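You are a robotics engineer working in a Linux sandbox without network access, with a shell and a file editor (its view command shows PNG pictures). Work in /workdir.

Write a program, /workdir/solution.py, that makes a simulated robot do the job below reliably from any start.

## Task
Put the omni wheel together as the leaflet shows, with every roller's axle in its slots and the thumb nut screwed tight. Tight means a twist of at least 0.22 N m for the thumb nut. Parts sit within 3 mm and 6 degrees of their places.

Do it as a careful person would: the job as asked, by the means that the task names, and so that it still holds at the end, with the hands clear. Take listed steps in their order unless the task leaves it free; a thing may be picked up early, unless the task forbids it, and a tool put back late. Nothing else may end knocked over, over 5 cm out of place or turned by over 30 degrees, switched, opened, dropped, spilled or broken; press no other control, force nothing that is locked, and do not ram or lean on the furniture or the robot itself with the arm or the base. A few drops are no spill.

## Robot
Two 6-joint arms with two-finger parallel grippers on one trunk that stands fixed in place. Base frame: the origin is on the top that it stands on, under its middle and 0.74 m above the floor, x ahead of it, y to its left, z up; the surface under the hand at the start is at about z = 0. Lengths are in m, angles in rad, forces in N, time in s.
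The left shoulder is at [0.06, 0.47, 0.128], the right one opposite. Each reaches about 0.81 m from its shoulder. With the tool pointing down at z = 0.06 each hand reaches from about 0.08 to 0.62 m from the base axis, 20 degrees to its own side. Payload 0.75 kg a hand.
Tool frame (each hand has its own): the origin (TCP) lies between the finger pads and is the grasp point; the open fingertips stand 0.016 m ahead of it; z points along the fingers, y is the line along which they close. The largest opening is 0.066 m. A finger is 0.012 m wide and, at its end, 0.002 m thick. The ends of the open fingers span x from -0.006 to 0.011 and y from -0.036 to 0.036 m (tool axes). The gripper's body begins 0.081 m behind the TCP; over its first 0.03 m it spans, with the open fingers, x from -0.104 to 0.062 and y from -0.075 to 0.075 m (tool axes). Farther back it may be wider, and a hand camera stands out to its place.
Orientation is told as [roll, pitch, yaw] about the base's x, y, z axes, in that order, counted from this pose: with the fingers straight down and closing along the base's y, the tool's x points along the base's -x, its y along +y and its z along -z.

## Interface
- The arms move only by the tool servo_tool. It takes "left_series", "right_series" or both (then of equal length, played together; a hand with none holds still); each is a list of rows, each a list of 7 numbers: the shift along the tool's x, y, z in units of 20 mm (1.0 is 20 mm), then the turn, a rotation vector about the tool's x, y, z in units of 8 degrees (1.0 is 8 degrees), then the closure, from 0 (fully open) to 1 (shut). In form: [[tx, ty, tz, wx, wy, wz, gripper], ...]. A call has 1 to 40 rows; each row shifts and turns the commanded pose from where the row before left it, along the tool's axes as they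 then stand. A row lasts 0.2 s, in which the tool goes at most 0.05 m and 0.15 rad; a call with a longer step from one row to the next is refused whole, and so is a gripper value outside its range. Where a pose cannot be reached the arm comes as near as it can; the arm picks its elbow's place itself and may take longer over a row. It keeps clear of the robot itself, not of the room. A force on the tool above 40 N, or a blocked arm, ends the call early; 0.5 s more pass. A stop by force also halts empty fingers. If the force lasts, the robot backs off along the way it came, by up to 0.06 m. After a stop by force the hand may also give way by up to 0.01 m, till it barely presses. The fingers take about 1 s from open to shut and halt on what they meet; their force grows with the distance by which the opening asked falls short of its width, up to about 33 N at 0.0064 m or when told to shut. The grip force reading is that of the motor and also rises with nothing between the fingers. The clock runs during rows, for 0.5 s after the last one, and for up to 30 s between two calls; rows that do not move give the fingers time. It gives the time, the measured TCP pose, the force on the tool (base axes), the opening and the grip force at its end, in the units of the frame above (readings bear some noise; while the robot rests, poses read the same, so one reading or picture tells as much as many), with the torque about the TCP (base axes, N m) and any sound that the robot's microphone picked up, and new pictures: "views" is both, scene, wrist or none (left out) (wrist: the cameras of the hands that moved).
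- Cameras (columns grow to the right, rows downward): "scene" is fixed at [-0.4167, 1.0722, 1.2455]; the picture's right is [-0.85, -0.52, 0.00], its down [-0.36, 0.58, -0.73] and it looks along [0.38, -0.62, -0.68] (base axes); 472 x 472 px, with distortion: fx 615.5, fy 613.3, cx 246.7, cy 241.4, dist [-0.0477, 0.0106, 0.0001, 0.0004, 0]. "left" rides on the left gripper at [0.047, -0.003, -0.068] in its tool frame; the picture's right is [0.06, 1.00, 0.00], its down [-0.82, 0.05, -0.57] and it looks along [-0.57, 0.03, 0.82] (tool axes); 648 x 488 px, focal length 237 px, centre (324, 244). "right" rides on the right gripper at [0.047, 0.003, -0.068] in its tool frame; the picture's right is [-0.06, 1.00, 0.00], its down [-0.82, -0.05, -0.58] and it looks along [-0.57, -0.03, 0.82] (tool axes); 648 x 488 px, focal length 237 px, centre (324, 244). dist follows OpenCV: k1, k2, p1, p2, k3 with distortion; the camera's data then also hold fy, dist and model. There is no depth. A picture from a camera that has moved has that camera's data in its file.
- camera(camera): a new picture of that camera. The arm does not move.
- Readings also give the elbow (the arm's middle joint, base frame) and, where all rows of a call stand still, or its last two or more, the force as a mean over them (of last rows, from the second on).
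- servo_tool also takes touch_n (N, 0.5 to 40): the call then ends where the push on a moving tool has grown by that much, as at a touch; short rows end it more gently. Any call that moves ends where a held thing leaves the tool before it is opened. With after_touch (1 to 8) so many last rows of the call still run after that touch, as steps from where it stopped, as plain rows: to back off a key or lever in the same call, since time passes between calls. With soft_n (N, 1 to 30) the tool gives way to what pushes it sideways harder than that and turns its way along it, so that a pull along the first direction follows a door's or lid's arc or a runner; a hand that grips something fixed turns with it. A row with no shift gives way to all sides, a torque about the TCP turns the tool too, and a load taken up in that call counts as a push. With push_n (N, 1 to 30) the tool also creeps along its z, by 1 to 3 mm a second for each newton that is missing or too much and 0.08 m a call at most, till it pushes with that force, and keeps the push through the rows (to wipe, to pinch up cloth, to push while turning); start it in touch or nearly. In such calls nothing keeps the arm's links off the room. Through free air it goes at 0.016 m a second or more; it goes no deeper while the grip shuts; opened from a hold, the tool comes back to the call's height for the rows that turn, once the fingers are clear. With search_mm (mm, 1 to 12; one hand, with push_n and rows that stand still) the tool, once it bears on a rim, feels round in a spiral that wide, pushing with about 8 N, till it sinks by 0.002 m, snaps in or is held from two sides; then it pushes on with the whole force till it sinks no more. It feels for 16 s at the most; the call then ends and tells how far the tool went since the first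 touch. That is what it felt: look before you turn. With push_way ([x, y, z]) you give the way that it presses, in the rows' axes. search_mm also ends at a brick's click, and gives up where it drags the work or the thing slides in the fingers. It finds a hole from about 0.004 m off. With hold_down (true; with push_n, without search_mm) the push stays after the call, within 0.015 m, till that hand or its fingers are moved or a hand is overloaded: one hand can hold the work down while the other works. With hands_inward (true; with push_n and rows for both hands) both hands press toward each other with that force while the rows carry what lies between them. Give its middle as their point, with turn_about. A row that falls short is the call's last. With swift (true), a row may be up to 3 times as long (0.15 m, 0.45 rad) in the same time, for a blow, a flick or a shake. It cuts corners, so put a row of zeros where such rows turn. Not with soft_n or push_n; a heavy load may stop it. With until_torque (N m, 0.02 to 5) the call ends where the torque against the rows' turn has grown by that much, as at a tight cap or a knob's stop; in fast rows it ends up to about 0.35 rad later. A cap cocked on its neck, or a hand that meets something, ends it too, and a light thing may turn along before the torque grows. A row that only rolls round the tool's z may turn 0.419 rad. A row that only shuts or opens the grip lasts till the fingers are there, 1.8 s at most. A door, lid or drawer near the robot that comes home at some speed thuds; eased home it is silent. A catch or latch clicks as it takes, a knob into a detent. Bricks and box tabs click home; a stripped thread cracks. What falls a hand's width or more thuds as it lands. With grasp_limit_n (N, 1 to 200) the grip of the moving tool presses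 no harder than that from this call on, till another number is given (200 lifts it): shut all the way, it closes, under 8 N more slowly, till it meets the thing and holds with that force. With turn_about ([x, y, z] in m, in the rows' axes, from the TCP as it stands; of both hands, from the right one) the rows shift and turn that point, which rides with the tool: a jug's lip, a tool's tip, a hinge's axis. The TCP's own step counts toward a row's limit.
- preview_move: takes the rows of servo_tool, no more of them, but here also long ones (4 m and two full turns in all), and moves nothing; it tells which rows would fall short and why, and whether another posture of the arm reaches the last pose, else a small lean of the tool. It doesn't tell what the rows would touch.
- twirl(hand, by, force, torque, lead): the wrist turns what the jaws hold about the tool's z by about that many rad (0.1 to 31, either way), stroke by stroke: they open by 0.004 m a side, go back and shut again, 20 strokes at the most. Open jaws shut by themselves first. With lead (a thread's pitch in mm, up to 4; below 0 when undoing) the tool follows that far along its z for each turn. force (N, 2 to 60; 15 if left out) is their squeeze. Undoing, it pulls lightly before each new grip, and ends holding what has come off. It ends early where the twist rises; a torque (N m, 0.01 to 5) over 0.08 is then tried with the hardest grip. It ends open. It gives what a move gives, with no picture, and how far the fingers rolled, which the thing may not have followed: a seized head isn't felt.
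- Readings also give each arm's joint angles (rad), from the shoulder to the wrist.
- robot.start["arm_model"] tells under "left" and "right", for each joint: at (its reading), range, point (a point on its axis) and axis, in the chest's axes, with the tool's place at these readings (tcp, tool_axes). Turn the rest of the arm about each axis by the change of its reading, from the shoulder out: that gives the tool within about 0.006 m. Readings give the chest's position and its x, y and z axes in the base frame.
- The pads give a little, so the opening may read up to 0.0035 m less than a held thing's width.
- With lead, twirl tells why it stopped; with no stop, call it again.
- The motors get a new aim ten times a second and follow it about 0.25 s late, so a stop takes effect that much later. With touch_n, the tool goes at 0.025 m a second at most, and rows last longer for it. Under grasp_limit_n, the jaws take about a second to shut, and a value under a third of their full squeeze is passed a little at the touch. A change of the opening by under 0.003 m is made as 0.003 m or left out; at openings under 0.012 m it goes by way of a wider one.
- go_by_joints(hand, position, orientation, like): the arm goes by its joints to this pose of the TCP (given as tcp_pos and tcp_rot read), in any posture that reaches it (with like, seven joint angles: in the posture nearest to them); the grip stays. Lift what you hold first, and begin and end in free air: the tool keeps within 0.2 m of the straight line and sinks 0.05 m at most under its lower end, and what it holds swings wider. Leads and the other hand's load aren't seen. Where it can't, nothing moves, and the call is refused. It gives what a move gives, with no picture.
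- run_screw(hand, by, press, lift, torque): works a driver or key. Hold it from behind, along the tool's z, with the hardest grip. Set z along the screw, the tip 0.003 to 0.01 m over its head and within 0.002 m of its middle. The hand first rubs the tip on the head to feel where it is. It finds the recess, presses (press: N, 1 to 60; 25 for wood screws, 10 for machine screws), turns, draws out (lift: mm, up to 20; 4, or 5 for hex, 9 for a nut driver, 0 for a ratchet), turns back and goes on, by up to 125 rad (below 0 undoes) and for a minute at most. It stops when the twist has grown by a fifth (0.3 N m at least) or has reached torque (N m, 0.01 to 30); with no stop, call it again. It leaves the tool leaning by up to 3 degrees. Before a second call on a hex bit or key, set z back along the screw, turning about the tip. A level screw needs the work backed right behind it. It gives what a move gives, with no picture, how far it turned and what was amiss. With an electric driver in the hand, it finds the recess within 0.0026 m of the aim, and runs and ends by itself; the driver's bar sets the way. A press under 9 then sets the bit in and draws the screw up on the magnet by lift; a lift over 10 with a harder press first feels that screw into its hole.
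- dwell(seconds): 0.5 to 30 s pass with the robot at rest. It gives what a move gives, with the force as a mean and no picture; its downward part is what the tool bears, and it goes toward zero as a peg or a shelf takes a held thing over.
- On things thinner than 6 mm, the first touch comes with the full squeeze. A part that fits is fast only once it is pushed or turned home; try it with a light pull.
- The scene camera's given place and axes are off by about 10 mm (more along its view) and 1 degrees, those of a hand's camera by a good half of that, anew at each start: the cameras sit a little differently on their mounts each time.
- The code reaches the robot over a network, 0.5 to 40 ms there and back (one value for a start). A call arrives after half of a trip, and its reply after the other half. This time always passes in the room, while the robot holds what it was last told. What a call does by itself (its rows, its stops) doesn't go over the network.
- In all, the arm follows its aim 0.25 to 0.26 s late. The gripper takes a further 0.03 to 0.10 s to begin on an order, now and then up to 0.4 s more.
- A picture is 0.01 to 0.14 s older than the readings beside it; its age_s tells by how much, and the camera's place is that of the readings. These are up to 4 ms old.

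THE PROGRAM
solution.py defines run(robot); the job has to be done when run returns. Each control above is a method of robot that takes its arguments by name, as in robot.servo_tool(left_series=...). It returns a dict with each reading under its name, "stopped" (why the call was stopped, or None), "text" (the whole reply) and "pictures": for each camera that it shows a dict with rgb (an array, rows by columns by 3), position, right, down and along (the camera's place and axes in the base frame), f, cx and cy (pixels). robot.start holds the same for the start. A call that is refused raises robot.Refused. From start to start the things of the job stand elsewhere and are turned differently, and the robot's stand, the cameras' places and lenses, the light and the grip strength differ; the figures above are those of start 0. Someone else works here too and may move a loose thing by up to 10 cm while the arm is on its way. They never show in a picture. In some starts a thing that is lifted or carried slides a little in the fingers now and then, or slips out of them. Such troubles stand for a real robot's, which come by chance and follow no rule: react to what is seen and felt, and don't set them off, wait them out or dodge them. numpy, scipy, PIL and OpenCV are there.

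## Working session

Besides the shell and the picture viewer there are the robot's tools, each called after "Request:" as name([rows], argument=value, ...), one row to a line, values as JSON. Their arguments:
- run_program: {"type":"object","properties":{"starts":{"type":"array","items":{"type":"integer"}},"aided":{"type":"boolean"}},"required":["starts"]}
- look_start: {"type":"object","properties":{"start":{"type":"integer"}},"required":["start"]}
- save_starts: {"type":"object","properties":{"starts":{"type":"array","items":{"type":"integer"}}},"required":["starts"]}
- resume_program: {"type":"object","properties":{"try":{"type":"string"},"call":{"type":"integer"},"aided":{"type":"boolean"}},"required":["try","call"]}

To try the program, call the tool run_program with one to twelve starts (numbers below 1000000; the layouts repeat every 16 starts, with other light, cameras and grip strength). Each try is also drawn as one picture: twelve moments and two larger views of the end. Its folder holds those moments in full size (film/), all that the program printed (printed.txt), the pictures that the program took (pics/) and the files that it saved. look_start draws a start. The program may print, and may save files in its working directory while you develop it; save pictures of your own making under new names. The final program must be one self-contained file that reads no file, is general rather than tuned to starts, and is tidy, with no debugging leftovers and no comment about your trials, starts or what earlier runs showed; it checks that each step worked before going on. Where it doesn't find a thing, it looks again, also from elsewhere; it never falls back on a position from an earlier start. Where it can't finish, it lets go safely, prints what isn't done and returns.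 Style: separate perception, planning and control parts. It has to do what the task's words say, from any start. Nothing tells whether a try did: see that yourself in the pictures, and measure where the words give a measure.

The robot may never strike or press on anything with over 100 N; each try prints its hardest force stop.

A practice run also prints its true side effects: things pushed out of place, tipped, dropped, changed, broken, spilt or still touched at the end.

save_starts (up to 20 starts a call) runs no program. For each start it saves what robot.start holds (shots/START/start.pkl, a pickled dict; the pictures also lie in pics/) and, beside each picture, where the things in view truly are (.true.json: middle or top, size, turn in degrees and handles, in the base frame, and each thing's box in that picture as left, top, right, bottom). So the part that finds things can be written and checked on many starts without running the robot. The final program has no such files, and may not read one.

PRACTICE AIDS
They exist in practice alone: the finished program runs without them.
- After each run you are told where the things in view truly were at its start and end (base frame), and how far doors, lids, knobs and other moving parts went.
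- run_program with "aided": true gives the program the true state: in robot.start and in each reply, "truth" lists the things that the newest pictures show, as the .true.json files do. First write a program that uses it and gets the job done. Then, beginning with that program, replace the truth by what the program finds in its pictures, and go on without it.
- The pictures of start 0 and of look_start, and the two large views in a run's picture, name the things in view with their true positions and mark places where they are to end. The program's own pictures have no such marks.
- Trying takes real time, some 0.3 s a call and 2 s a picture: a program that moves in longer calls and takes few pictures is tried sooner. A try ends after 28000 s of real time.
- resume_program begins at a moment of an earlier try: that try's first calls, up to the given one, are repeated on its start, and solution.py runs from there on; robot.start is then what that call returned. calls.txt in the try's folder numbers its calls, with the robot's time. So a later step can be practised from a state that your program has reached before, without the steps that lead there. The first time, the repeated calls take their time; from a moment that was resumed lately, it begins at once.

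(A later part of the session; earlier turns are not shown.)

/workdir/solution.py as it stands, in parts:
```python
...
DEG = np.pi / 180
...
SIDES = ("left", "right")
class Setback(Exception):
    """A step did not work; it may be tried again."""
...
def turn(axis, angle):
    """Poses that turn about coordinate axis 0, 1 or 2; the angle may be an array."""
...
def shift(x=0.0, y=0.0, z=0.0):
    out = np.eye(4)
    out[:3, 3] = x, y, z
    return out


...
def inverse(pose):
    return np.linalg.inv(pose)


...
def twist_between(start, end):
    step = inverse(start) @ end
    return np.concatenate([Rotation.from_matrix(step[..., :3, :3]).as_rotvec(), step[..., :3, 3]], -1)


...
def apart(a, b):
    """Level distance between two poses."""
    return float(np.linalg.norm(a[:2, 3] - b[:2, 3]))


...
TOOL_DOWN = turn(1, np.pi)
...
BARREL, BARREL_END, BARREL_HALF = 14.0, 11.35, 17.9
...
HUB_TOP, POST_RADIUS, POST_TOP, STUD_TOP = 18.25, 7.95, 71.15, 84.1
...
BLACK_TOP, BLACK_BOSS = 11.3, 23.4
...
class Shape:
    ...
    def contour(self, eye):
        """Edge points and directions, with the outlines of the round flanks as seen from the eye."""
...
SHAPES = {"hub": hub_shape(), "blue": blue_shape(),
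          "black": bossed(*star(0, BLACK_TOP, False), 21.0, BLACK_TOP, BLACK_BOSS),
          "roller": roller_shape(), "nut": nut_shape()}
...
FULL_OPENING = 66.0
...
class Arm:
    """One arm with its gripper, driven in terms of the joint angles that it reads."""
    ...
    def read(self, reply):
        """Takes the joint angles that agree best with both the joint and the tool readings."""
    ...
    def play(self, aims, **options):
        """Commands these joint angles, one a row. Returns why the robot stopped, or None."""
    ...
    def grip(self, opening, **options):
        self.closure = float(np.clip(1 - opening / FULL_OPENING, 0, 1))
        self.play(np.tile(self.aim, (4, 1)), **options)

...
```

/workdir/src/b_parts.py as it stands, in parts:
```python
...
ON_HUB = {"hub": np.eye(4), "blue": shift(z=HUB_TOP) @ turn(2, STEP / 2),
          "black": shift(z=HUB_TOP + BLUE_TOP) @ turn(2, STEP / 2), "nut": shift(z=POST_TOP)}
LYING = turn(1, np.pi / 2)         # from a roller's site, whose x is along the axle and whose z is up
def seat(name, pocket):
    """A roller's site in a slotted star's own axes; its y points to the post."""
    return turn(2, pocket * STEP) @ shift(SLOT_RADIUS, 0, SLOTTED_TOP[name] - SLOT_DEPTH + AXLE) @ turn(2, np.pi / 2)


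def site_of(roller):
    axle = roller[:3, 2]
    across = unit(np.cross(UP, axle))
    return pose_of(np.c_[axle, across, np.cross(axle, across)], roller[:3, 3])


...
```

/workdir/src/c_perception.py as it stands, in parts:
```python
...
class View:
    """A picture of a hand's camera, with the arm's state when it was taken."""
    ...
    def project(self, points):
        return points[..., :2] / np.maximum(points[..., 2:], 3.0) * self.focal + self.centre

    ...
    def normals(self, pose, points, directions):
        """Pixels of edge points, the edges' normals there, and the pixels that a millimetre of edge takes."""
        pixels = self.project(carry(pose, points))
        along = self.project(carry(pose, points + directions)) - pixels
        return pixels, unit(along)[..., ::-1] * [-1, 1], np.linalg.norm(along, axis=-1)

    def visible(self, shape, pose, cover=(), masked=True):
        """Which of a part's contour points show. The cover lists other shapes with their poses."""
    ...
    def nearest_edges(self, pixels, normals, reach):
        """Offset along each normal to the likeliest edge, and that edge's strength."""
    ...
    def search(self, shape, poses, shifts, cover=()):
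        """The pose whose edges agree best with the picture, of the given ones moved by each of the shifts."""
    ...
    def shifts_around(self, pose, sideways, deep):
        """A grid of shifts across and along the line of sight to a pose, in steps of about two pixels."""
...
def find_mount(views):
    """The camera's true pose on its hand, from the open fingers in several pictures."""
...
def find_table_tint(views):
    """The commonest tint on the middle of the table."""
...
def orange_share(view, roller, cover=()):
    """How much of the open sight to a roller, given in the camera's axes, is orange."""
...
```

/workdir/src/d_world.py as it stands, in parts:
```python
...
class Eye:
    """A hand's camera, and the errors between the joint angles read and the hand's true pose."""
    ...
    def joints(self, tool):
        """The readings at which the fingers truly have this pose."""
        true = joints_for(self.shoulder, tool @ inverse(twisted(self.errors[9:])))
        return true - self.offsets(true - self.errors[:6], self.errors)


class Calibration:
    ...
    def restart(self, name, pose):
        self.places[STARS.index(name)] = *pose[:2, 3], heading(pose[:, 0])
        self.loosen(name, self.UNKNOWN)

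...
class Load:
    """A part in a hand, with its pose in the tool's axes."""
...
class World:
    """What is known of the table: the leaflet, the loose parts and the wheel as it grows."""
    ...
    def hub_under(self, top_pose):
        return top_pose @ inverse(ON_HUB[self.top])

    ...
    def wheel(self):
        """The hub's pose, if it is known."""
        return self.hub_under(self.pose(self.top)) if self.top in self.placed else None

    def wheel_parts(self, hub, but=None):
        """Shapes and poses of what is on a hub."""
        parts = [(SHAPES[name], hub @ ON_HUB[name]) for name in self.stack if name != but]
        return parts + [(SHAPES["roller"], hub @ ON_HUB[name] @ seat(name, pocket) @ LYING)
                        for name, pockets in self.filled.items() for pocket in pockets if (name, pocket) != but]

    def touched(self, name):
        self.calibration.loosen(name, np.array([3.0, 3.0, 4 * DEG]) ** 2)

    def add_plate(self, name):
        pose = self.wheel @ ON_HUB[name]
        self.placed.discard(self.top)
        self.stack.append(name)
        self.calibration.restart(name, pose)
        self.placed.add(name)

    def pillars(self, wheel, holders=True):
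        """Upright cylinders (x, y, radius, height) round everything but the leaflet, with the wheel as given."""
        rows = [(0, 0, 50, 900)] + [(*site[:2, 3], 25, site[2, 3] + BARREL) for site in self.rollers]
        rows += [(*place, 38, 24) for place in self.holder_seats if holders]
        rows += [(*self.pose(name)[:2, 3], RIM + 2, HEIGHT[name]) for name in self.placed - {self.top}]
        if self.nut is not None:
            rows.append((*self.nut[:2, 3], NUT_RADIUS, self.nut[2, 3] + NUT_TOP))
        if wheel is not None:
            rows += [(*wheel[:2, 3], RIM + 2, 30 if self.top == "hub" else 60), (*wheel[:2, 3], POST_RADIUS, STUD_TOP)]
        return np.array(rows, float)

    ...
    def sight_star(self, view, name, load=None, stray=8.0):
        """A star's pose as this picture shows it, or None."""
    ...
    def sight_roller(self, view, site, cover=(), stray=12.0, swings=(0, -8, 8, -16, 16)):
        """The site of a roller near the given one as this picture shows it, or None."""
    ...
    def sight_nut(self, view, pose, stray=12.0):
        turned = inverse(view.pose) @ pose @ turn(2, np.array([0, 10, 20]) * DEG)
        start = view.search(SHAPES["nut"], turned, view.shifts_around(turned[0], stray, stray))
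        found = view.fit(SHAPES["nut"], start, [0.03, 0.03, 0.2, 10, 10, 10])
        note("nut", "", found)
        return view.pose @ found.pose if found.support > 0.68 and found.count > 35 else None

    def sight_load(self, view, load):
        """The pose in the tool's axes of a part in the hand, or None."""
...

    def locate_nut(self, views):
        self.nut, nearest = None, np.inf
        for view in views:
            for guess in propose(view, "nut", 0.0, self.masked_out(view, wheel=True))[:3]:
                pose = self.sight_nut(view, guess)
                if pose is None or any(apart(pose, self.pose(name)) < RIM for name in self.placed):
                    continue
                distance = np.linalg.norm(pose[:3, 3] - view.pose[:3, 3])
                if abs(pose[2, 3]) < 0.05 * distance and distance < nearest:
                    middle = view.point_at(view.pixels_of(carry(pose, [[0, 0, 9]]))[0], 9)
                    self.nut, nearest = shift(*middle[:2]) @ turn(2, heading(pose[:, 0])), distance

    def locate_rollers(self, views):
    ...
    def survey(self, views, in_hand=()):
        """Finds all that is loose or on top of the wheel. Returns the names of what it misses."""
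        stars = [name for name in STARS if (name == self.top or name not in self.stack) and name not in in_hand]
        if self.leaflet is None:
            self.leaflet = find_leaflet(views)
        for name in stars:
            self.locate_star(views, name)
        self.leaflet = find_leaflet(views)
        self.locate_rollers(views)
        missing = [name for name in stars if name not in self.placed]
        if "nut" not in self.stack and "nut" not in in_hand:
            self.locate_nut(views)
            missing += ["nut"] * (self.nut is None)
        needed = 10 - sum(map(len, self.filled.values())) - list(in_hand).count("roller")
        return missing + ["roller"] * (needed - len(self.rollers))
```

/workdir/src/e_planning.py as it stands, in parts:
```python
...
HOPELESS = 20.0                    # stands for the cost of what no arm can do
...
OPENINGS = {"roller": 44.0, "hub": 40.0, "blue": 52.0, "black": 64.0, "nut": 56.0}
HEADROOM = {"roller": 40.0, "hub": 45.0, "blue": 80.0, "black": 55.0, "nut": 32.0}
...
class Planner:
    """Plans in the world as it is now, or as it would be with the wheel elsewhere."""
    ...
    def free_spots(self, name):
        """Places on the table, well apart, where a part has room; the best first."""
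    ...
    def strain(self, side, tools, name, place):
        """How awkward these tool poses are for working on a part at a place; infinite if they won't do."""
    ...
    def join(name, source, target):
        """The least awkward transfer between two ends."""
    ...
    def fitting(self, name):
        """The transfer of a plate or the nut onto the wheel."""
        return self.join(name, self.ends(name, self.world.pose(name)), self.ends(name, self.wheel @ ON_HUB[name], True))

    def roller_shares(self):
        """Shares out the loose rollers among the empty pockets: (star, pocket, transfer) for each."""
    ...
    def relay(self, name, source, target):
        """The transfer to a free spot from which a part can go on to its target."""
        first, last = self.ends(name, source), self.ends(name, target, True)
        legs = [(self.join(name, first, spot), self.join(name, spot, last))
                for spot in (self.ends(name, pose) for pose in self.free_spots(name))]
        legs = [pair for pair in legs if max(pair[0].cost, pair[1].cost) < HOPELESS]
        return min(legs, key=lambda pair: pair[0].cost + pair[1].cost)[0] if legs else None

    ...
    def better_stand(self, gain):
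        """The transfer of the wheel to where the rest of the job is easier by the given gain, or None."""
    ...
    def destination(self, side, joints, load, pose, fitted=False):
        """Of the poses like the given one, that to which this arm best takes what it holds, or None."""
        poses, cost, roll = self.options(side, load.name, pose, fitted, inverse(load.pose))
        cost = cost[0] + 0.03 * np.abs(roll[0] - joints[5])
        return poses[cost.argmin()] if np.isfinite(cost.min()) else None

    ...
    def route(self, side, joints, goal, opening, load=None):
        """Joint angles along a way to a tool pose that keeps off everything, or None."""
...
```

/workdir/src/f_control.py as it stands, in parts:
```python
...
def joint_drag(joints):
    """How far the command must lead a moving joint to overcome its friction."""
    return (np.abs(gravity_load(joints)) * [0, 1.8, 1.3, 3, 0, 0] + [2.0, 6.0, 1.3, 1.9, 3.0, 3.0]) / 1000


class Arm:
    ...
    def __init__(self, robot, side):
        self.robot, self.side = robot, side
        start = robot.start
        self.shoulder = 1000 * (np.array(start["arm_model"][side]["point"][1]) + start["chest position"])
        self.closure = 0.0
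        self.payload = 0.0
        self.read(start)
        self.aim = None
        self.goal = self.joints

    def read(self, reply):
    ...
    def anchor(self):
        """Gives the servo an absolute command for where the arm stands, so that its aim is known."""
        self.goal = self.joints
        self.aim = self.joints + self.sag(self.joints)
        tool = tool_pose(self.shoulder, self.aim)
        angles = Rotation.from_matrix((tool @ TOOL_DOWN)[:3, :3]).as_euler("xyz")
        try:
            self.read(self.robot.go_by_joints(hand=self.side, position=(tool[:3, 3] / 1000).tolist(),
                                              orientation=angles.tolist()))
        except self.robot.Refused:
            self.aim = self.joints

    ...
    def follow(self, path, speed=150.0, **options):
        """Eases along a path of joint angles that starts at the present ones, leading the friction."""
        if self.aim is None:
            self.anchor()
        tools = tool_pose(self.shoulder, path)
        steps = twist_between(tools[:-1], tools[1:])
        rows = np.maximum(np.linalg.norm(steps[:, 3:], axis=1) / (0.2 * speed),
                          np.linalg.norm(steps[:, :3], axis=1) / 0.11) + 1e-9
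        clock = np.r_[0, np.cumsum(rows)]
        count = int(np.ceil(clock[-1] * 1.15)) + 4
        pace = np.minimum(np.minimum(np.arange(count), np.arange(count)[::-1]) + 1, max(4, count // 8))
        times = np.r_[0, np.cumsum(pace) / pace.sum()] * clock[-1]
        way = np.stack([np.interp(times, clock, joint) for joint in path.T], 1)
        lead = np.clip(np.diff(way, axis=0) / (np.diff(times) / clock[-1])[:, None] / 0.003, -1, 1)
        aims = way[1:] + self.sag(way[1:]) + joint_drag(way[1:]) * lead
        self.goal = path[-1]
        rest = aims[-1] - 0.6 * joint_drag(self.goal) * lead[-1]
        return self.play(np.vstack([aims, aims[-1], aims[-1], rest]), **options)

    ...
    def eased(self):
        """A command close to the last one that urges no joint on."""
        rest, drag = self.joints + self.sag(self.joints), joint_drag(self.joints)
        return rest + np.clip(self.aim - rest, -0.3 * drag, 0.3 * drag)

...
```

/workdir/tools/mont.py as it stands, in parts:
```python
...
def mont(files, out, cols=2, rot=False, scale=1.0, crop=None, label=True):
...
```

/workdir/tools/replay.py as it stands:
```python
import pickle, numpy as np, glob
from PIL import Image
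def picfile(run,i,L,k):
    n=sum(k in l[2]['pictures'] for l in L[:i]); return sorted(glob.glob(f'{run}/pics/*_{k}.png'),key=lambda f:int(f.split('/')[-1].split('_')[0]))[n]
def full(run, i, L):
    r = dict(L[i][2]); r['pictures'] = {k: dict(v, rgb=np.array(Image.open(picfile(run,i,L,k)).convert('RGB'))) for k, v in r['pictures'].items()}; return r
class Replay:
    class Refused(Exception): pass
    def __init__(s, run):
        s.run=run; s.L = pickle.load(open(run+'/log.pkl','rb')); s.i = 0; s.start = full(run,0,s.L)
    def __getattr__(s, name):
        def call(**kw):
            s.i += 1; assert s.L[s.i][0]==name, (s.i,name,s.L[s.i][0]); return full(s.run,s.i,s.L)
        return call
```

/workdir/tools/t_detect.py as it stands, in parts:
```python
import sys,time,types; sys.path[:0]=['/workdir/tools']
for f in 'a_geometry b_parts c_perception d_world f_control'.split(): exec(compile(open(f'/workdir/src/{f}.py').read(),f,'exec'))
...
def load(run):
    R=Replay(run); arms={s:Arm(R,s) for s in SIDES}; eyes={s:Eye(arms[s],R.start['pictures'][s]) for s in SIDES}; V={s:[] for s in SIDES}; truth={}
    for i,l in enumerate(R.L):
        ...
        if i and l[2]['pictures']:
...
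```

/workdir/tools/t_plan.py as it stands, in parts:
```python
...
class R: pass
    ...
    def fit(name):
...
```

View /workdir/view/a.png

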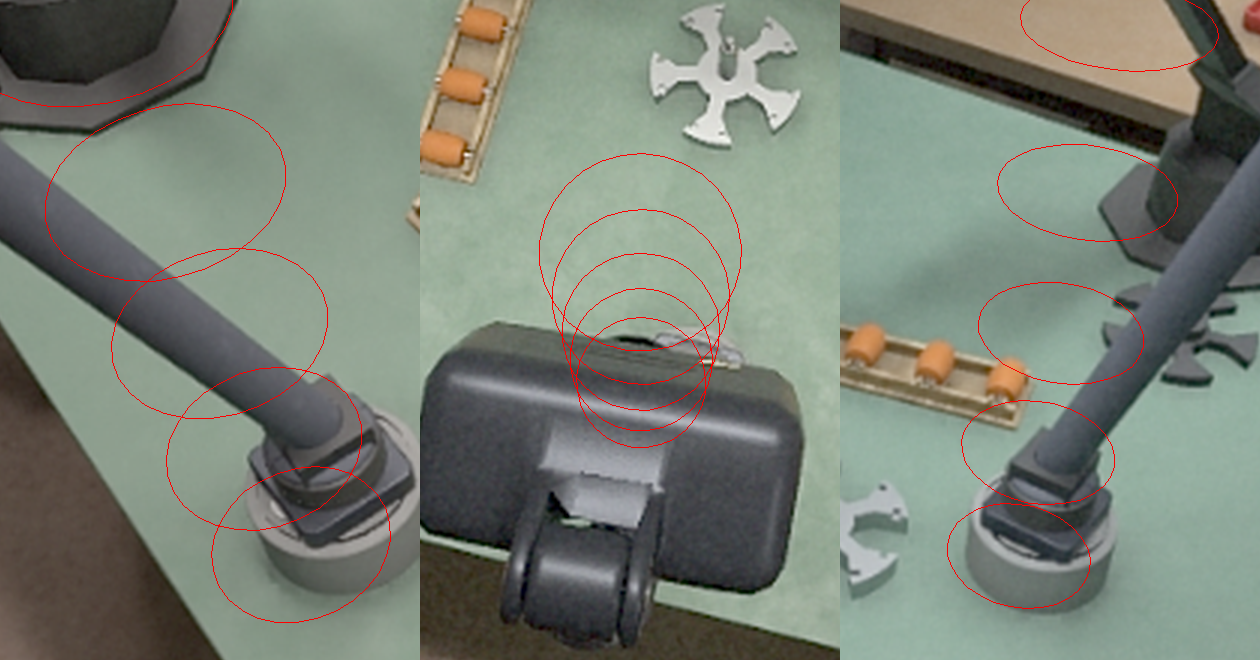

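```bash
cd /workdir; python3 - <<'E'
p='src/d_world.py'; s=open(p).read()
s=s.replace("rows = [(0, 0, 50, 900)] + [(*site[:2, 3], 25, site[2, 3] + BARREL) for site in self.rollers]","rows = [*MAST] + [(*site[:2, 3], 25, site[2, 3] + BARREL) for site in self.rollers]")
s=s.replace('''FLAT = ''','''MAST = ((0, 0, 50, 75), (-5, 0, 32, 900))                    # the robot's own, as pillars
FLAT = ''',1)
s=s.replace('''    def touched(self, name):''','''    def due(self):
        """The part that goes on next, or None."""
        if len(self.filled.get(self.top, range(5))) < 5:
            return "roller"
        return next((name for name in ON_HUB if name not in self.stack), None)

    def touched(self, name):''')
s=s.replace('''    def pillars(self''','''    def take(self, name, pose):
        """Notes that a part has left the table."""
        if name == "roller":
            self.rollers.remove(min(self.rollers, key=lambda site: apart(site, pose)))
        elif name == "nut":
            self.nut = None
        else:
            self.placed.discard(self.top if name == "hub" else name)

    def lay(self, name, pose):
        """Notes that a part has been put on the table."""
        if name == "roller":
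            self.rollers.append(site_of(pose))
        elif name == "nut":
            self.nut = pose
        else:
            name, pose = (self.top, pose @ ON_HUB[self.top]) if name == "hub" else (name, pose)
            self.calibration.restart(name, pose)
            self.placed.add(name)

    def pillars(self''')
s=s.replace("self.rollers.remove(min(self.rollers, key=lambda site: apart(site, pose)))","del self.rollers[np.argmin([apart(site, pose) for site in self.rollers])]")
s=s.replace('''    def locate_nut(''','''    def count_rollers(self, views):
        """Which pockets of the wheel's top hold a roller."""
        def share(view, pocket):
            camera = inverse(view.pose)
            cover = [(SHAPES["hub"], camera @ self.wheel)]
            return orange_share(view, camera @ self.pose(self.top) @ seat(self.top, pocket) @ LYING, cover)

        steep = sorted(views, key=lambda view: apart(view.pose, self.wheel))[:4]
        self.filled[self.top] = {k for k in range(5) if max(share(view, k) for view in steep) > 0.7}

    def locate_nut(''')
s=s.replace('''        self.locate_rollers(views)
''','''        if self.top in self.placed and self.top in self.filled:
            self.count_rollers(views)
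        self.locate_rollers(views)
''')
open(p,'w').write(s)
p='src/e_planning.py'; s=open(p).read()
s=s.replace('''        """Of the poses like the given one, that to which this arm best takes what it holds, or None."""''','''        """Of the poses like the given one, that to which this arm best takes what it holds, and its cost."""''')
s=s.replace("return poses[cost.argmin()] if np.isfinite(cost.min()) else None","return poses[cost.argmin()], min(cost.min(), HOPELESS)")
open(p,'w').write(s)
E
cat > src/g_task.py <<'E'


class Hand:
    """An arm with its camera and what it holds, driven in terms of the fingers' true pose."""

    def __init__(self, robot, side):
        self.side, self.arm = side, Arm(robot, side)
        self.eye = Eye(self.arm, robot.start["pictures"][side])
        self.load = None
        self.parked = False

    @property
    def tool(self):
        return self.eye.tool(self.arm.joints)

    @property
    def held(self):
        return self.tool @ self.load.pose

    def look(self):
        picture = self.arm.picture()
        return View(picture, self.arm.joints, self.arm.opening, self.eye)

    def follow(self, path, speed):
        if path is None:
            raise Setback(f"the {self.side} arm has no way there")
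        self.parked = False
        stop = self.arm.follow(path, speed)
        if stop:
            raise Setback(f"the {self.side} arm was stopped: {stop}")

    def settle(self, tool, axes, tolerances, tries=8):
        """Brings the fingers to a pose, within a tolerance along each of the given axes."""
        gauge = (axes[:3, :3].T @ tool[:3, :3]) / np.array(tolerances, float)[:, None]
        return self.arm.settle(self.eye.joints(tool), gauge, tries)

    def holds(self, name):
        return WIDTHS[name][0] - 5 < self.arm.opening < WIDTHS[name][1] + 1.5


# ======================================================================================
# The job
# ======================================================================================

WIDTHS = {"roller": (27, 28), "hub": (15.5, 16), "blue": (30, 30), "black": (42, 42), "nut": (32.8, 34)}
LOOKOUTS = ((280, 200, 310, 4), (150, 250, 300, 12), (280, 440, 280, 6))     # x, y, z, degrees; the last is the rest


def lookout(side, x, y, z, pitch):
    return shift(x, y if side == "left" else -y, z) @ turn(1, pitch * DEG) @ TOOL_DOWN


class Assembly:
    def __init__(self, robot):
        self.robot = robot
        self.hands = {side: Hand(robot, side) for side in SIDES}
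        self.eyes = {side: hand.eye for side, hand in self.hands.items()}
        self.world = World(list(self.eyes.values()))

    @property
    def planner(self):
        return Planner(self.world, self.eyes)

    # ---- moving

    def route_to(self, hand, tool):
        if self.world.leaflet is None:
            path = np.linspace(hand.arm.joints, hand.eye.joints(tool), 12)
        else:
            path = self.planner.route(hand.side, hand.arm.joints, tool, hand.arm.opening, hand.load)
        hand.follow(path, 160.0)

    def park(self, hand):
        if not hand.parked:
            self.route_to(hand, lookout(hand.side, *LOOKOUTS[-1]))
            hand.parked = True

    def travel(self, hand, tool):
        for other in self.hands.values():
            if other is not hand:
                self.park(other)
        self.route_to(hand, tool)

    def slide(self, hand, *tools, speed=50.0):
        hand.follow(self.planner.line(hand.side, [hand.tool, *tools]), speed)

    # ---- looking

    def survey(self):
        first, views = self.world.leaflet is None, {}
        for hand in sorted(self.hands.values(), key=lambda hand: abs(hand.tool[1, 3])):
            views[hand.side] = []
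            if not hand.load:
                hand.arm.grip(FULL_OPENING)
            for place in LOOKOUTS:
                self.route_to(hand, lookout(hand.side, *place))
                views[hand.side].append(hand.look())
            hand.parked = True
            if first:
                hand.eye.mount = find_mount(views[hand.side])
                hand.eye.table_tint = find_table_tint(views[hand.side])
        in_hand = [hand.load.name for hand in self.hands.values() if hand.load]
        return self.world.survey(views["left"] + views["right"], in_hand)

    def sight(self, hand, name, pose):
        """Where a picture shows a part that should have this pose on the table."""
        world, view = self.world, hand.look()
        if name == "roller":
            believed = site_of(pose)
            seen = world.sight_roller(view, believed, world.wheel_parts(world.wheel))
        elif name == "nut":
            believed = pose
            seen = world.sight_nut(view, pose)
        else:
            star = world.top if name == "hub" else name
            believed = world.pose(star)
            seen = world.sight_star(view, star, stray=12.0)
        if seen is None:
            raise Setback(f"the {name} is not where it was")
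        return seen @ inverse(believed) @ pose

    def check_load(self, hand, view):
        pose = self.world.sight_load(view, hand.load) if hand.holds(hand.load.name) else None
        if pose is None:
            raise Setback(f"the {hand.load.name} is not properly in the hand")
        hand.load.pose = pose

    def sight_wheel(self, hand, view, stray=8.0):
        pose = self.world.sight_star(view, self.world.top, hand.load, stray)
        if pose is None:
            raise Setback("the wheel is not where it was")
        return pose

    # ---- taking and leaving

    def pick(self, way):
        hand, name = self.hands[way.side], way.name
        hand.arm.closure = 1 - OPENINGS[name] / FULL_OPENING
        self.travel(hand, way.source @ way.grip @ shift(z=-32))
        source = self.sight(hand, name, way.source)
        goal = source @ way.grip
        self.slide(hand, goal @ shift(z=-16), goal, speed=35.0)
        hand.settle(goal, goal, (1.0, 0.8, 1.0), tries=5)
        note("pick", name, twist_between(goal, hand.tool))
        if np.linalg.norm(twist_between(goal, hand.tool)[3:]) > 3:
            raise Setback(f"the fingers do not get down to the {name}")
        hand.arm.grip(0.0)
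        if not hand.holds(name):
            raise Setback(f"the fingers have missed the {name}")
        held = inverse(hand.tool) @ source
        hand.load = Load(name, shift(y=-held[1, 3]) @ held if name == "roller" else held)
        self.world.take(name, source)
        self.slide(hand, shift(z=min(HEADROOM[name], 40)) @ hand.tool)
        return hand

    def release(self, hand, back=30.0):
        """Opens the fingers a little and draws them back."""
        name = hand.load.name
        hand.arm.play(hand.arm.eased()[None])
        hand.arm.grip(WIDTHS[name][1] + 9)
        hand.load = None
        self.slide(hand, hand.tool @ shift(z=-back), speed=40.0)

    def put_down(self, hand, pose):
        name = hand.load.name
        self.travel(hand, shift(z=25) @ pose @ inverse(hand.load.pose))
        if name != "hub":
            self.check_load(hand, hand.look())
        goal = pose @ inverse(hand.load.pose)
        self.slide(hand, shift(z=-1) @ goal, speed=30.0)
        hand.settle(shift(z=-1) @ goal, pose, (5, 5, 1.5), tries=3)
        lying = shift(*(hand.held[:2, 3] - pose[:2, 3])) @ pose
        self.release(hand)
        self.world.lay(name, lying)
        self.sight(hand, name, lying)

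    # ---- rollers

    def roller_offset(self, view, star, pocket):
        """The site of a roller in a pocket, in the axes of its seat, or None."""
        world, site = self.world, star @ seat(self.world.top, pocket)
        cover = world.wheel_parts(world.hub_under(star), but=(world.top, pocket))
        seen = world.sight_roller(view, site, cover, stray=8.0, swings=(0, -6, 6))
        return None if seen is None else inverse(site) @ seen

    def seat_roller(self, hand, pocket, target):
        """Dips the roller's one end into the pocket, moves that end up to the wall, then lowers the other."""
        world, top = self.world, self.world.top
        site = world.pose(top) @ seat(top, pocket)
        manner = inverse(site) @ target

        def tool(along, up, dip):
            return site @ shift(along, 0, up) @ turn(1, -dip * DEG) @ manner @ inverse(hand.load.pose)

        def offset():
            return (inverse(site) @ hand.held)[:3, 3]

        self.travel(hand, tool(0, 27, 8))
        for _ in range(4):
            view = hand.look()
            self.check_load(hand, view)
            site = self.sight_wheel(hand, view) @ seat(top, pocket)
            world.touched(top)
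            self.slide(hand, tool(0, 21, 8), tool(0, 13, 8), speed=20.0)
            note("A0", offset())
            hand.settle(tool(0, 13, 8), site, (0.8, 0.6, 0.7))
            watch(self, hand, "A", site, pocket)
            self.slide(hand, tool(-2.0, 13, 8), speed=10.0)
            note("B0", offset())
            hand.settle(tool(-2.0, 13, 8), site, (0.7, 0.7, 1.0), tries=4)
            watch(self, hand, "B", site, pocket)
            self.slide(hand, tool(-1.5, 9, 6.5), tool(-0.6, 5, 2), tool(-0.3, -0.5, 0), speed=12.0)
            note("D0", offset())
            hand.settle(tool(-0.3, -0.5, 0), site, (3, 3, 1.5), tries=3)
            watch(self, hand, "D", site, pocket)
            if offset()[2] < 2.5:
                break
            self.slide(hand, tool(0, 25, 8), speed=25.0)
        else:
            raise Setback("a roller does not go into its pocket")
        self.release(hand, back=40.0)
        view = hand.look()
        world.filled[top].add(pocket)
        star = self.sight_wheel(hand, view)
        seen = self.roller_offset(view, star, pocket)
        note("seated", None if seen is None else twist_between(np.eye(4), seen))
        if seen is None:
            raise Setback("a roller is not in its pocket")
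        if abs(seen[2, 3]) > 2.0 or abs(seen[2, 0]) > 4 * DEG:
            world.filled[top].discard(pocket)
            world.rollers.append(star @ seat(top, pocket) @ seen)

    # ---- plates

    def mount_plate(self, hand, target):
        world, name = self.world, hand.load.name
        manner = inverse(world.wheel) @ target
        clear = STUD_TOP + 12 - target[2, 3]

        def tool(up, spin=0.0):
            return shift(z=up) @ world.wheel @ manner @ turn(2, spin * DEG) @ inverse(hand.load.pose)

        def offset():
            return twist_between(world.wheel @ manner, hand.held)

        beside = [tool(clear) @ shift(y=y) for y in (-160, 160)]
        self.travel(hand, min(beside, key=lambda pose: self.planner.strain(hand.side, pose[None], "nut", pose)[0]))
        view = hand.look()
        self.check_load(hand, view)
        self.sight_wheel(hand, view)
        self.travel(hand, tool(clear))
        self.check_load(hand, hand.look())
        entry = POST_TOP + 2 - target[2, 3] - (BLACK_TOP if name == "black" else 0)
        for up, tolerances in ((clear - 8, (1, 1, 3)), (entry, (0.7, 0.7, 2)), (13.5, (1.5, 1.5, 1.5)), (-0.5, (3, 3, 1.5))):
            self.slide(hand, tool(up), speed=15.0)
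            note("plate0", up, offset())
            hand.settle(tool(up), target, tolerances, tries=5)
            note("plate", up, offset())
            if offset()[5] > up + 3:
                break
        self.check_load(hand, hand.look())
        note("plate end", offset())
        for spin in (1.5, -1.5, 3, -3):
            if not 2.5 < offset()[5] < 14:
                break
            self.slide(hand, tool(offset()[5] - 4, spin), speed=3.0)
            self.slide(hand, tool(-0.5, spin), speed=10.0)
            note("wiggle", spin, offset())
        if offset()[5] > 2.5:
            self.slide(hand, shift(z=clear - offset()[5]) @ hand.tool, speed=20.0)
            world.touched(world.top)
            raise Setback(f"the {name} plate does not go down")
        world.add_plate(name)
        self.release(hand, back=50.0)
        note("mounted", twist_between(world.pose(name), self.sight_wheel(hand, hand.look())))

    # ---- the order of work

    def next_transfer(self, name):
        """The next transfer, and whether it takes its part onto the wheel."""
        planner, world = self.planner, self.world
        if name == "roller":
            busy = [hand.side for hand in self.hands.values() if not hand.parked]
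            shares = [(pocket, way) for star, pocket, way in planner.roller_shares() if star == world.top]
            pocket, way = min(shares, key=lambda share: share[1].cost + (share[1].side not in busy))
            source, target = site_of(way.source), world.pose(world.top) @ seat(world.top, pocket)
        else:
            way, source, target = planner.fitting(name), world.pose(name), world.wheel @ ON_HUB[name]
        if way.cost < HOPELESS:
            return way, True
        way = planner.relay(name, source, target) or planner.better_stand(1.0)
        if way is None:
            raise Setback(f"no arm can bring the {name} to the wheel")
        return way, False

    def deliver(self, hand, planned):
        world, planner, name = self.world, self.planner, hand.load.name
        if name == "roller":
            places = {k: world.pose(world.top) @ seat(world.top, k) for k in set(range(5)) - world.filled[world.top]}
        else:
            places = {None: world.wheel @ ON_HUB[name]}
        ends = {key: planner.destination(hand.side, hand.arm.joints, hand.load, place, True) for key, place in places.items()}
        key = min(ends, key=lambda key: ends[key][1] + 3 * (apart(places[key], planned) > 20))
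        target, cost = ends[key]
        if cost >= HOPELESS:
            self.set_aside(hand)
        elif name == "roller":
            self.seat_roller(hand, key, target)
        elif name == "nut":
            self.screw_nut(hand, target)
        else:
            self.mount_plate(hand, target)

    def set_aside(self, hand):
        planner = self.planner
        ends = [planner.destination(hand.side, hand.arm.joints, hand.load, spot) for spot in planner.free_spots(hand.load.name)]
        self.put_down(hand, min(ends, key=lambda end: end[1])[0])

    def advance(self):
        name = self.world.due()
        for hand in self.hands.values():
            if hand.load:
                return self.deliver(hand, hand.held) if hand.load.name == name else self.set_aside(hand)
        way, onto_wheel = self.next_transfer(name)
        note("next", way.name, way.side, way.cost, onto_wheel)
        hand = self.pick(way)
        return self.deliver(hand, way.target) if onto_wheel else self.put_down(hand, way.target)

    def back_off(self):
        """Frees the hands from whatever they were doing."""
        for hand in self.hands.values():
            if hand.load and not hand.holds(hand.load.name):
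                hand.load = None
            if not hand.load and hand.arm.closure > 0.9:
                hand.arm.grip(min(hand.arm.opening + 10, FULL_OPENING))
            if hand.tool[2, 3] < 100:
                self.slide(hand, hand.tool @ shift(z=-30))

    def work(self):
        setbacks, surveyed = 0, False
        while self.world.due():
            try:
                if not surveyed:
                    self.back_off()
                    missing = self.survey()
                    if self.world.due() in missing or self.world.top in missing:
                        raise Setback(f"not found: {', '.join(missing)}")
                    surveyed = True
                    way = self.planner.better_stand(5.0) if not setbacks else None
                    if way:
                        self.put_down(self.pick(way), way.target)
                self.advance()
            except Setback as setback:
                note("SETBACK", setback)
                setbacks, surveyed = setbacks + 1, False
                if setbacks > MOST_SETBACKS:
                    raise
E
cat > tools/dev.py <<'E'


import pickle, time, traceback
np.set_printoptions(precision=1, suppress=True, linewidth=200)
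class Recorder:
    def __init__(s, robot):
        s._r = robot; s.start = robot.start; s.Refused = robot.Refused; s.log = [('start', {}, s._slim(robot.start), 0)]; s.t0=time.time(); s.now=0
    def _slim(s, r):
        r = dict(r); r['pictures'] = {k: {a: b for a, b in v.items() if a != 'rgb'} for k, v in r.get('pictures', {}).items()}; return r
    def __getattr__(s, name):
        f = getattr(s._r, name)
        def call(**kw):
            r = f(**kw); s.now=r.get('time_s',s.now); s.log.append((name, {k: (v if 'series' not in k else len(v)) for k, v in kw.items()}, s._slim(r), time.time()-s.t0)); return r
        return call
    def save(s): pickle.dump(s.log, open('log.pkl', 'wb'))
REC=None; NOTES=open('notes.txt','w')
def fmt(x):
    if isinstance(x,Fit): return '%.2f/%d'%(x.support,x.count)
    if isinstance(x,np.ndarray) and x.shape==(6,): return '%sdeg %s'%(x[:3]/DEG,x[3:])
    if isinstance(x,float): return '%.2f'%x
    return str(x)
def note(*a):
    line='%d %.0fs '%(len(REC.log)-1,REC.now)+' '.join(fmt(x) for x in a); NOTES.write(line+'\n'); NOTES.flush()
    if a[0] in ('SETBACK','END'): print(line[:200])
WATCH=True
def watch(job,hand,tag,site,pocket):
    off=(inverse(site)@hand.held)[:3,3]
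    if not WATCH: return note(tag,off)
    w=job.world; v=hand.look(); held=w.sight_load(v,hand.load); cam=inverse(v.pose)
    guess=cam@site@inverse(seat(w.top,pocket)); cover=[(SHAPES['roller'],inverse(v.eye.mount)@hand.load.pose)]+w.wheel_parts(w.hub_under(guess),but=w.top)
    f=v.fit(SHAPES[w.top],v.search(SHAPES[w.top],[guess],v.shifts_around(guess,4,4),cover),FLAT,cover); s=v.pose@f.pose@seat(w.top,pocket)
    if held is None: return note(tag,off,'load lost')
    r=site_of(hand.tool@held); r=r if r[:3,0]@s[:3,0]>0 else r@turn(2,np.pi)
    note(tag,off,'seen',twist_between(s,r),'hub moved',twist_between(site,s)[[2,3,4,5]]*[57.3,1,1,1],'slip',twist_between(hand.load.pose,held)[[0,1,3,4,5]]*[57.3,57.3,1,1,1],f)
def dev(robot, body):
    global REC
    REC=Recorder(robot)
    try: body(REC)
    except Exception: print(traceback.format_exc()[-900:])
    finally: note('END','real %.0f'%(time.time()-REC.t0)); REC.save()
E
cat > tools/p_main.py <<'E'
MOST_SETBACKS=1
def run(robot):
    def body(robot):
        job=Assembly(robot); adv=job.advance; n=[0]
        def advance():
            n[0]+=1
            if n[0]>3: raise SystemError('enough')
            adv()
        job.advance=advance; job.work()
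    dev(robot,body)
E
cat > tools/build.sh <<'E'
#!/bin/bash
cd /workdir; cat src/[a-g]_*.py tools/dev.py "$@" > solution.py; python3 -m py_compile solution.py
E
chmod +x tools/build.sh; tools/build.sh tools/p_main.py; cd tools; python3 t_plan.py 2>&1 | tail -3 | cut -c1-200
```

```text
13  (stay 16) r0.9 l0.9 r0.9 r1.3 l1.4 [ l0.7] l0.5 r0.6 l0.7 r0.9 l1.1 [ r0.6] [ r0.5] 8s
14  (stay 22) r0.8 l0.9 l1.0 l1.4 r1.5 [ l0.6] r0.7 r0.6 l0.7 l0.9 r1.3 [ r0.6] [ relay r2.0 r0.8] 9s
15  (stay 15) r0.9 l1.0 l0.8 r1.3 l1.4 [ l0.7] l0.7 l0.6 r0.8 r0.9 r0.9 [ r0.5] [ r0.4] 8s
```

Request:
run_program(starts=[3], aided=true)

```text
start 3: the program ran to its end; ended at 0 s after 0 calls; force stops 0; side effects: none; picture: runs/013_start3/film.png
truly, at the start (base frame, m): wheel hub middle [0.271, 0.03, 0.042], turned 69.0 degrees; blue hub plate middle [0.337, 0.447, 0.021], turned 51.0 degrees; black hub plate middle [0.141, -0.314, 0.012], turned -110.0 degrees; roller middle [0.149, 0.243, 0.021], turned 0.0 degrees; roller middle [0.207, 0.243, 0.021], turned 0.0 degrees; roller middle [0.265, 0.243, 0.021], turned 0.0 degrees; roller middle [0.324, 0.242, 0.021], turned 180.0 degrees; roller middle [0.382, 0.242, 0.021], turned 180.0 degrees; roller middle [0.123, -0.156, 0.021], turned 10.0 degrees; roller middle [0.18, -0.146, 0.021], turned 10.0 degrees; roller middle [0.237, -0.136, 0.021], turned 10.0 degrees; roller middle [0.295, -0.125, 0.021], turned -170.0 degrees; roller middle [0.352, -0.115, 0.021], turned -170.0 degrees; thumb nut middle [0.294, -0.347, 0.007], turned -62.0 degrees; roller holder middle [0.238, -0.135, 0.011], turned -80.0 degrees; wheel leaflet middle [0.564, -0.045, 0.133], turned -90.0 degrees
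truly, at the end (base frame, m): wheel hub middle [0.271, 0.03, 0.042], turned 69.0 degrees; blue hub plate middle [0.337, 0.447, 0.021], turned 51.0 degrees; black hub plate middle [0.141, -0.314, 0.012], turned -110.0 degrees; roller middle [0.149, 0.243, 0.021], turned 0.0 degrees; roller middle [0.207, 0.243, 0.021], turned 0.0 degrees; roller middle [0.265, 0.243, 0.021], turned 0.0 degrees; roller middle [0.324, 0.242, 0.021], turned 180.0 degrees; roller middle [0.382, 0.242, 0.021], turned 180.0 degrees; roller middle [0.123, -0.156, 0.021], turned 10.0 degrees; roller middle [0.18, -0.146, 0.021], turned 10.0 degrees; roller middle [0.237, -0.136, 0.021], turned 10.0 degrees; roller middle [0.295, -0.125, 0.021], turned -170.0 degrees; roller middle [0.352, -0.115, 0.021], turned -170.0 degrees; thumb nut middle [0.294, -0.347, 0.007], turned -62.0 degrees; roller holder middle [0.238, -0.135, 0.011], turned -80.0 degrees; wheel leaflet middle [0.564, -0.045, 0.133], turned -90.0 degrees
)
    ~~~~~~~~~~~~~^^^^^^^^^^^^^^
  File "solution.py", line 1348, in grip
    self.play(np.tile(self.aim, (2, 1)), **options)
    ~~~~~~~~~^^^^^^^^^^^^^^^^^^^^^^^^^^^^^^^^^^^^^^
  File "solution.py", line 1294, in play
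    self.read(self.robot.servo_tool(**{self.side + "_series": self.rows(part)}, **options))
                                                              ~~~~~~~~~^^^^^^
  File "solution.py", line 1286, in rows
    tools = tool_pose(self.shoulder, np.vstack([self.aim, aims]))
  File "solution.py", line 115, in tool_pose
    return link_poses(shoulder, joints)[2]
           ~~~~~~~~~~^^^^^^^^^^^^^^^^^^
  File "solution.py", line 109, in link_poses
    elbow = shift(*shoulder) @ turn(2, q[0]) @ turn(1, q[1]) @ shift(*UPPER_ARM) @ turn(1, q[2] - np.pi / 2)
                                                       ~^^^
IndexError: index 1 is out of bounds for axis 0 with size 1

0 0s END real 0
```

```bash
cd /workdir; python3 - <<'E'
p='src/f_control.py'; s=open(p).read()
s=s.replace('''        if self.aim is None:
            self.anchor()
''','')
s=s.replace('''        self.aim = None
        self.goal = self.joints
''','''        self.aim = self.joints
''')
s=s.replace('''        self.goal = self.joints
''','')
s=s.replace('''        self.goal = path[-1]
''','').replace("joint_drag(self.goal)","joint_drag(path[-1])")
open(p,'w').write(s)
p='src/g_task.py'; s=open(p).read()
s=s.replace('''        self.load = None
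        self.parked = False
''','''        self.load = None
        self.parked = False
        self.arm.anchor()
''',1)
open(p,'w').write(s)
E
tools/build.sh tools/p_main.py; python3 -m pyflakes solution.py 2>&1 | head
```

```text
python3.13: No module named pyflakes
```

Request:
run_program(starts=[3], aided=true)

```text
start 3: the program ran to its end; ended at 172 s after 81 calls; force stops 0; side effects: none; picture: runs/014_start3/film.png
truly, at the start (base frame, m): wheel hub middle [0.271, 0.03, 0.042], turned 69.0 degrees; blue hub plate middle [0.337, 0.447, 0.021], turned 51.0 degrees; black hub plate middle [0.141, -0.314, 0.012], turned -110.0 degrees; roller middle [0.149, 0.243, 0.021], turned 0.0 degrees; roller middle [0.207, 0.243, 0.021], turned 0.0 degrees; roller middle [0.265, 0.243, 0.021], turned 0.0 degrees; roller middle [0.324, 0.242, 0.021], turned 180.0 degrees; roller middle [0.382, 0.242, 0.021], turned 180.0 degrees; roller middle [0.123, -0.156, 0.021], turned 10.0 degrees; roller middle [0.18, -0.146, 0.021], turned 10.0 degrees; roller middle [0.237, -0.136, 0.021], turned 10.0 degrees; roller middle [0.295, -0.125, 0.021], turned -170.0 degrees; roller middle [0.352, -0.115, 0.021], turned -170.0 degrees; thumb nut middle [0.294, -0.347, 0.007], turned -62.0 degrees; roller holder middle [0.238, -0.135, 0.011], turned -80.0 degrees; wheel leaflet middle [0.564, -0.045, 0.133], turned -90.0 degrees
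truly, at the end (base frame, m): wheel hub middle [0.271, 0.03, 0.042], turned 69.0 degrees; blue hub plate middle [0.337, 0.447, 0.021], turned 51.0 degrees; black hub plate middle [0.141, -0.314, 0.012], turned -110.0 degrees; roller middle [0.29, 0.08, 0.015], turned -112.0 degrees; roller middle [0.207, 0.243, 0.021], turned 0.0 degrees; roller middle [0.265, 0.243, 0.021], turned 0.0 degrees; roller middle [0.323, 0.242, 0.021], turned -1.0 degrees; roller middle [0.231, 0.065, 0.015], turned -39.0 degrees; roller middle [0.123, -0.156, 0.021], turned 10.0 degrees; roller middle [0.18, -0.146, 0.021], turned 10.0 degrees; roller middle [0.237, -0.136, 0.021], turned 10.0 degrees; roller middle [0.295, -0.125, 0.021], turned -170.0 degrees; roller middle [0.352, -0.115, 0.021], turned -170.0 degrees; thumb nut middle [0.294, -0.347, 0.007], turned -62.0 degrees; roller holder middle [0.265, 0.243, 0.011], turned -91.0 degrees; roller holder middle [0.238, -0.135, 0.011], turned -80.0 degrees
46 103s SETBACK the roller is not properly in the hand
Traceback (most recent call last):
  File "solution.py", line 1745, in dev
    try: body(REC)
         ~~~~^^^^^
  File "solution.py", line 1756, in body
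    job.advance=advance; job.work()
                         ~~~~~~~~^^
  File "solution.py", line 1702, in work
    self.advance()
    ~~~~~~~~~~~~^^
  File "solution.py", line 1754, in advance
    if n[0]>3: raise SystemError('enough')
               ^^^^^^^^^^^^^^^^^^^^^^^^^^^
SystemError: enough

81 172s END real 242
```

```bash
cd /workdir; d=$(ls -d runs/* | tail -1); grep -v -E "^[0-9]+ [0-9]+s (star|roller|nut|load) " $d/notes.txt | cut -c1-220; grep -E "^[0-9]+ [0-9]+s (star|roller|load) " $d/notes.txt | tail -32 | cut -d' ' -f3- | tr '\n' ';'
```

```text
16 27s next roller left 0.74 True
19 50s pick roller [-0.2  0.1  0.1]deg [-0.1 -0.5  0.8]
24 63s A0 [ 2.4 -0.1 10.7]
28 67s A [-0.2  0.2 13.3] seen [-0.  -8.2 -0.3]deg [-0.4  0.6 13.5] hub moved [-0.   0.2 -0.1  0. ] slip [ 0.1 -0.   0.1 -0.  -0. ] 0.88/197
29 69s B0 [-1.6  0.5 14.2]
32 72s B [-1.9 -0.3 12.6] seen [-0.  -8.9 -0.4]deg [-1.9 -0.6 13. ] hub moved [-0.1  0.1  0.2  0.1] slip [ 0.1  0.7 -0.4 -0.1 -0.3] 0.91/204
33 75s D0 [-0.6  0.4  0.4]
34 76s D [-0.6  0.4  0.4] seen [-0.1  1.8  0.6]deg [ 0.6 -0.   1.4] hub moved [-0.3 -0.5  0.2  0. ] slip [ 0.2 -1.9 -1.  -0.2 -0.6] 0.88/188
38 82s seated [-0.  -0.6 -0.7]deg [ 0.1  0.6 -0.7]
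38 82s next roller left 0.98 True
42 94s pick roller [-0.2  0.2  0.2]deg [-0.1 -0.4  0.8]
46 103s SETBACK the roller is not properly in the hand
63 150s A0 [-0.4  0.2 11.5]
69 155s A [-0.2 -0.2 12.6] seen [-0.1 -7.7 -0.8]deg [ 0.2 -0.5 12.3] hub moved [-0.   0.3  0.4  0.3] slip [ 0.1 -0.1  0.  -0.   0. ] 0.94/187
70 158s B0 [-1.2 -0.1 11.4]
75 162s B [-1.7 -0.  11.9] seen [-0.1 -7.5  0.1]deg [-1.6 -0.5 12. ] hub moved [-0.1 -0.1  0.3  0. ] slip [-0.1  0.4 -0.1  0.  -0. ] 0.94/177
76 166s D0 [-0.8  0.2 -0.8]
77 166s D [-0.8  0.2 -0.8] load lost
81 172s seated [-0.1  0.4  0.5]deg [-0.5 -0.1 -1. ]
81 172s END real 242
star hub 0.95/408;star hub 0.93/100;star hub 0.95/21;star blue 0.83/555;star blue 0.00/0;star blue 0.32/216;star blue 0.00/0;star blue 0.00/0;star blue 0.00/0;star black 0.00/0;star black 0.00/0;star black 0.00/0;star black 0.94/234;star black 0.83/334;star black 0.94/196;roller  0.63/72;roller  0.67/78;roller  0.77/89;roller  0.73/84;roller  0.66/76;roller  0.76/88;roller  0.75/82;roller  0.79/85;roller  0.23/26;roller  0.24/28;load roller 0.65/53;star hub 0.91/169;load roller 0.63/52;load roller 0.65/53;load roller 0.51/41;star hub 0.88/220;roller  0.85/64;
```

```bash
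cd /workdir; wc -l src/*; cat > tools/ov.py <<'E'
import sys,time; sys.path[:0]=['/workdir/tools']
from replay import *; from mont import mont
def code(run=None):
    g={}
    src=open(run+'/solution.py').read() if run else ''.join(open(f).read() for f in sorted(glob.glob('/workdir/src/[a-g]_*.py')))
    exec(compile(src.replace("open('notes.txt','w')","open('/tmp/notes.txt','w')"),'sol','exec'),g); return g
def draw(g,view,shape,pose,cover=(),crop=None,z=3,im=None):
    import cv2
    if im is None: im=cv2.resize(np.clip(255*(view.rgb/255.)**.7,0,255).astype(np.uint8),None,fx=z,fy=z,interpolation=cv2.INTER_CUBIC)
    seen=view.visible(shape,pose,cover); P,D=(x[seen] for x in shape.contour(np.linalg.inv(pose)[:3,3])); px,n,_=view.normals(pose,P,D)
    if len(px):
        o,s=view.nearest_edges(px,n,1)
        for p,a,b in zip(px,o,s): cv2.circle(im,tuple(np.round(((p+.5)*z-.5)*8).astype(int)),10,(0,255,0) if abs(a)<.6 and b>5 else ((255,0,0) if b>5 else (0,120,255)),-1,cv2.LINE_AA,3)
    return im
E
cat > /tmp/o.py <<'E'
from ov import *
run='/workdir/runs/014_start3'; g=code(run); fits=[]; F=g['View'].fit
def fit(s,shape,start,spread,cover=(),**k):
    r=F(s,shape,start,spread,cover,**k); fits.append((R.i,s,shape,r,cover)); return r
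g['View'].fit=fit; R=Replay(run); g['Recorder'].save=lambda s:0; g['run'](R)
out=[]
for i,v,sh,r,c in fits:
    if i in (23,46,77,19,17) and sh is g['SHAPES']['roller'] or i in (23,) :
        print(i,r.support,r.count); im=draw(g,v,sh,r.pose,c); u=v.project(r.pose[:3,3])*3; x,y=int(u[0]),int(max(u[1],240)); out.append(im[y-240:y+240,x-220:x+220])
mont(out[:6],'/workdir/view/a.png',3)
E
cd tools; PYTHONPATH=. python3 /tmp/o.py 2>&1 | tail -8
```

```text
  152 src/a_geometry.py
  189 src/b_parts.py
  321 src/c_perception.py
  324 src/d_world.py
  233 src/e_planning.py
  130 src/f_control.py
  358 src/g_task.py
 1707 total
  File "/tmp/o.py", line 2, in <module>
    run='/workdir/runs/014_start3'; g=code(run); fits=[]; F=g['View'].fit
                                      ~~~~^^^^^
  File "/workdir/tools/ov.py", line 6, in code
    exec(compile(src.replace("open('notes.txt','w')","open('/tmp/notes.txt','w')"),'sol','exec'),g); return g
    ~~~~^^^^^^^^^^^^^^^^^^^^^^^^^^^^^^^^^^^^^^^^^^^^^^^^^^^^^^^^^^^^^^^^^^^^^^^^^^^^^^^^^^^^^^^^^^^
  File "sol", line 10, in <module>
ModuleNotFoundError: No module named 'cv2'
```

View /workdir/view/a.png

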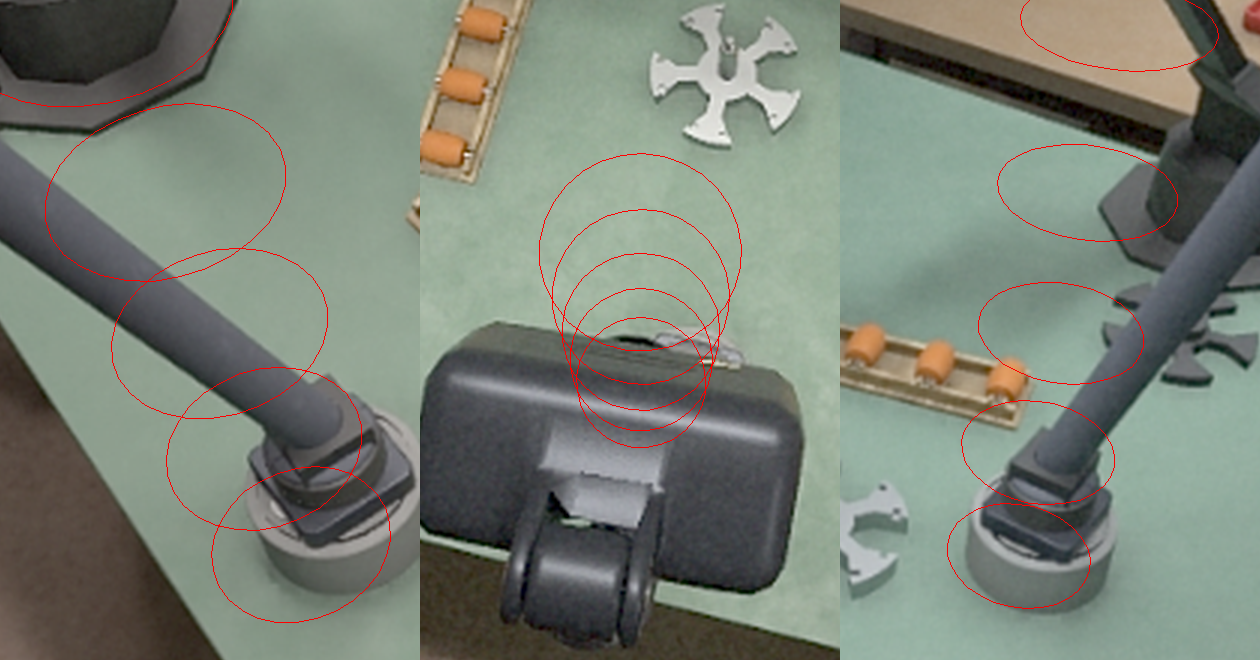

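```bash
cd /workdir/tools; cp /tmp/o.py o.py; python3 o.py 2>&1 | tail -8
```

```text
  File "sol", line 1754, in advance
SystemError: enough

81 172s END real 20
23 0.6666666666666666 54
23 0.8942731277533039 203
46 0.5609756097560976 46
77 0.5061728395061729 41
```

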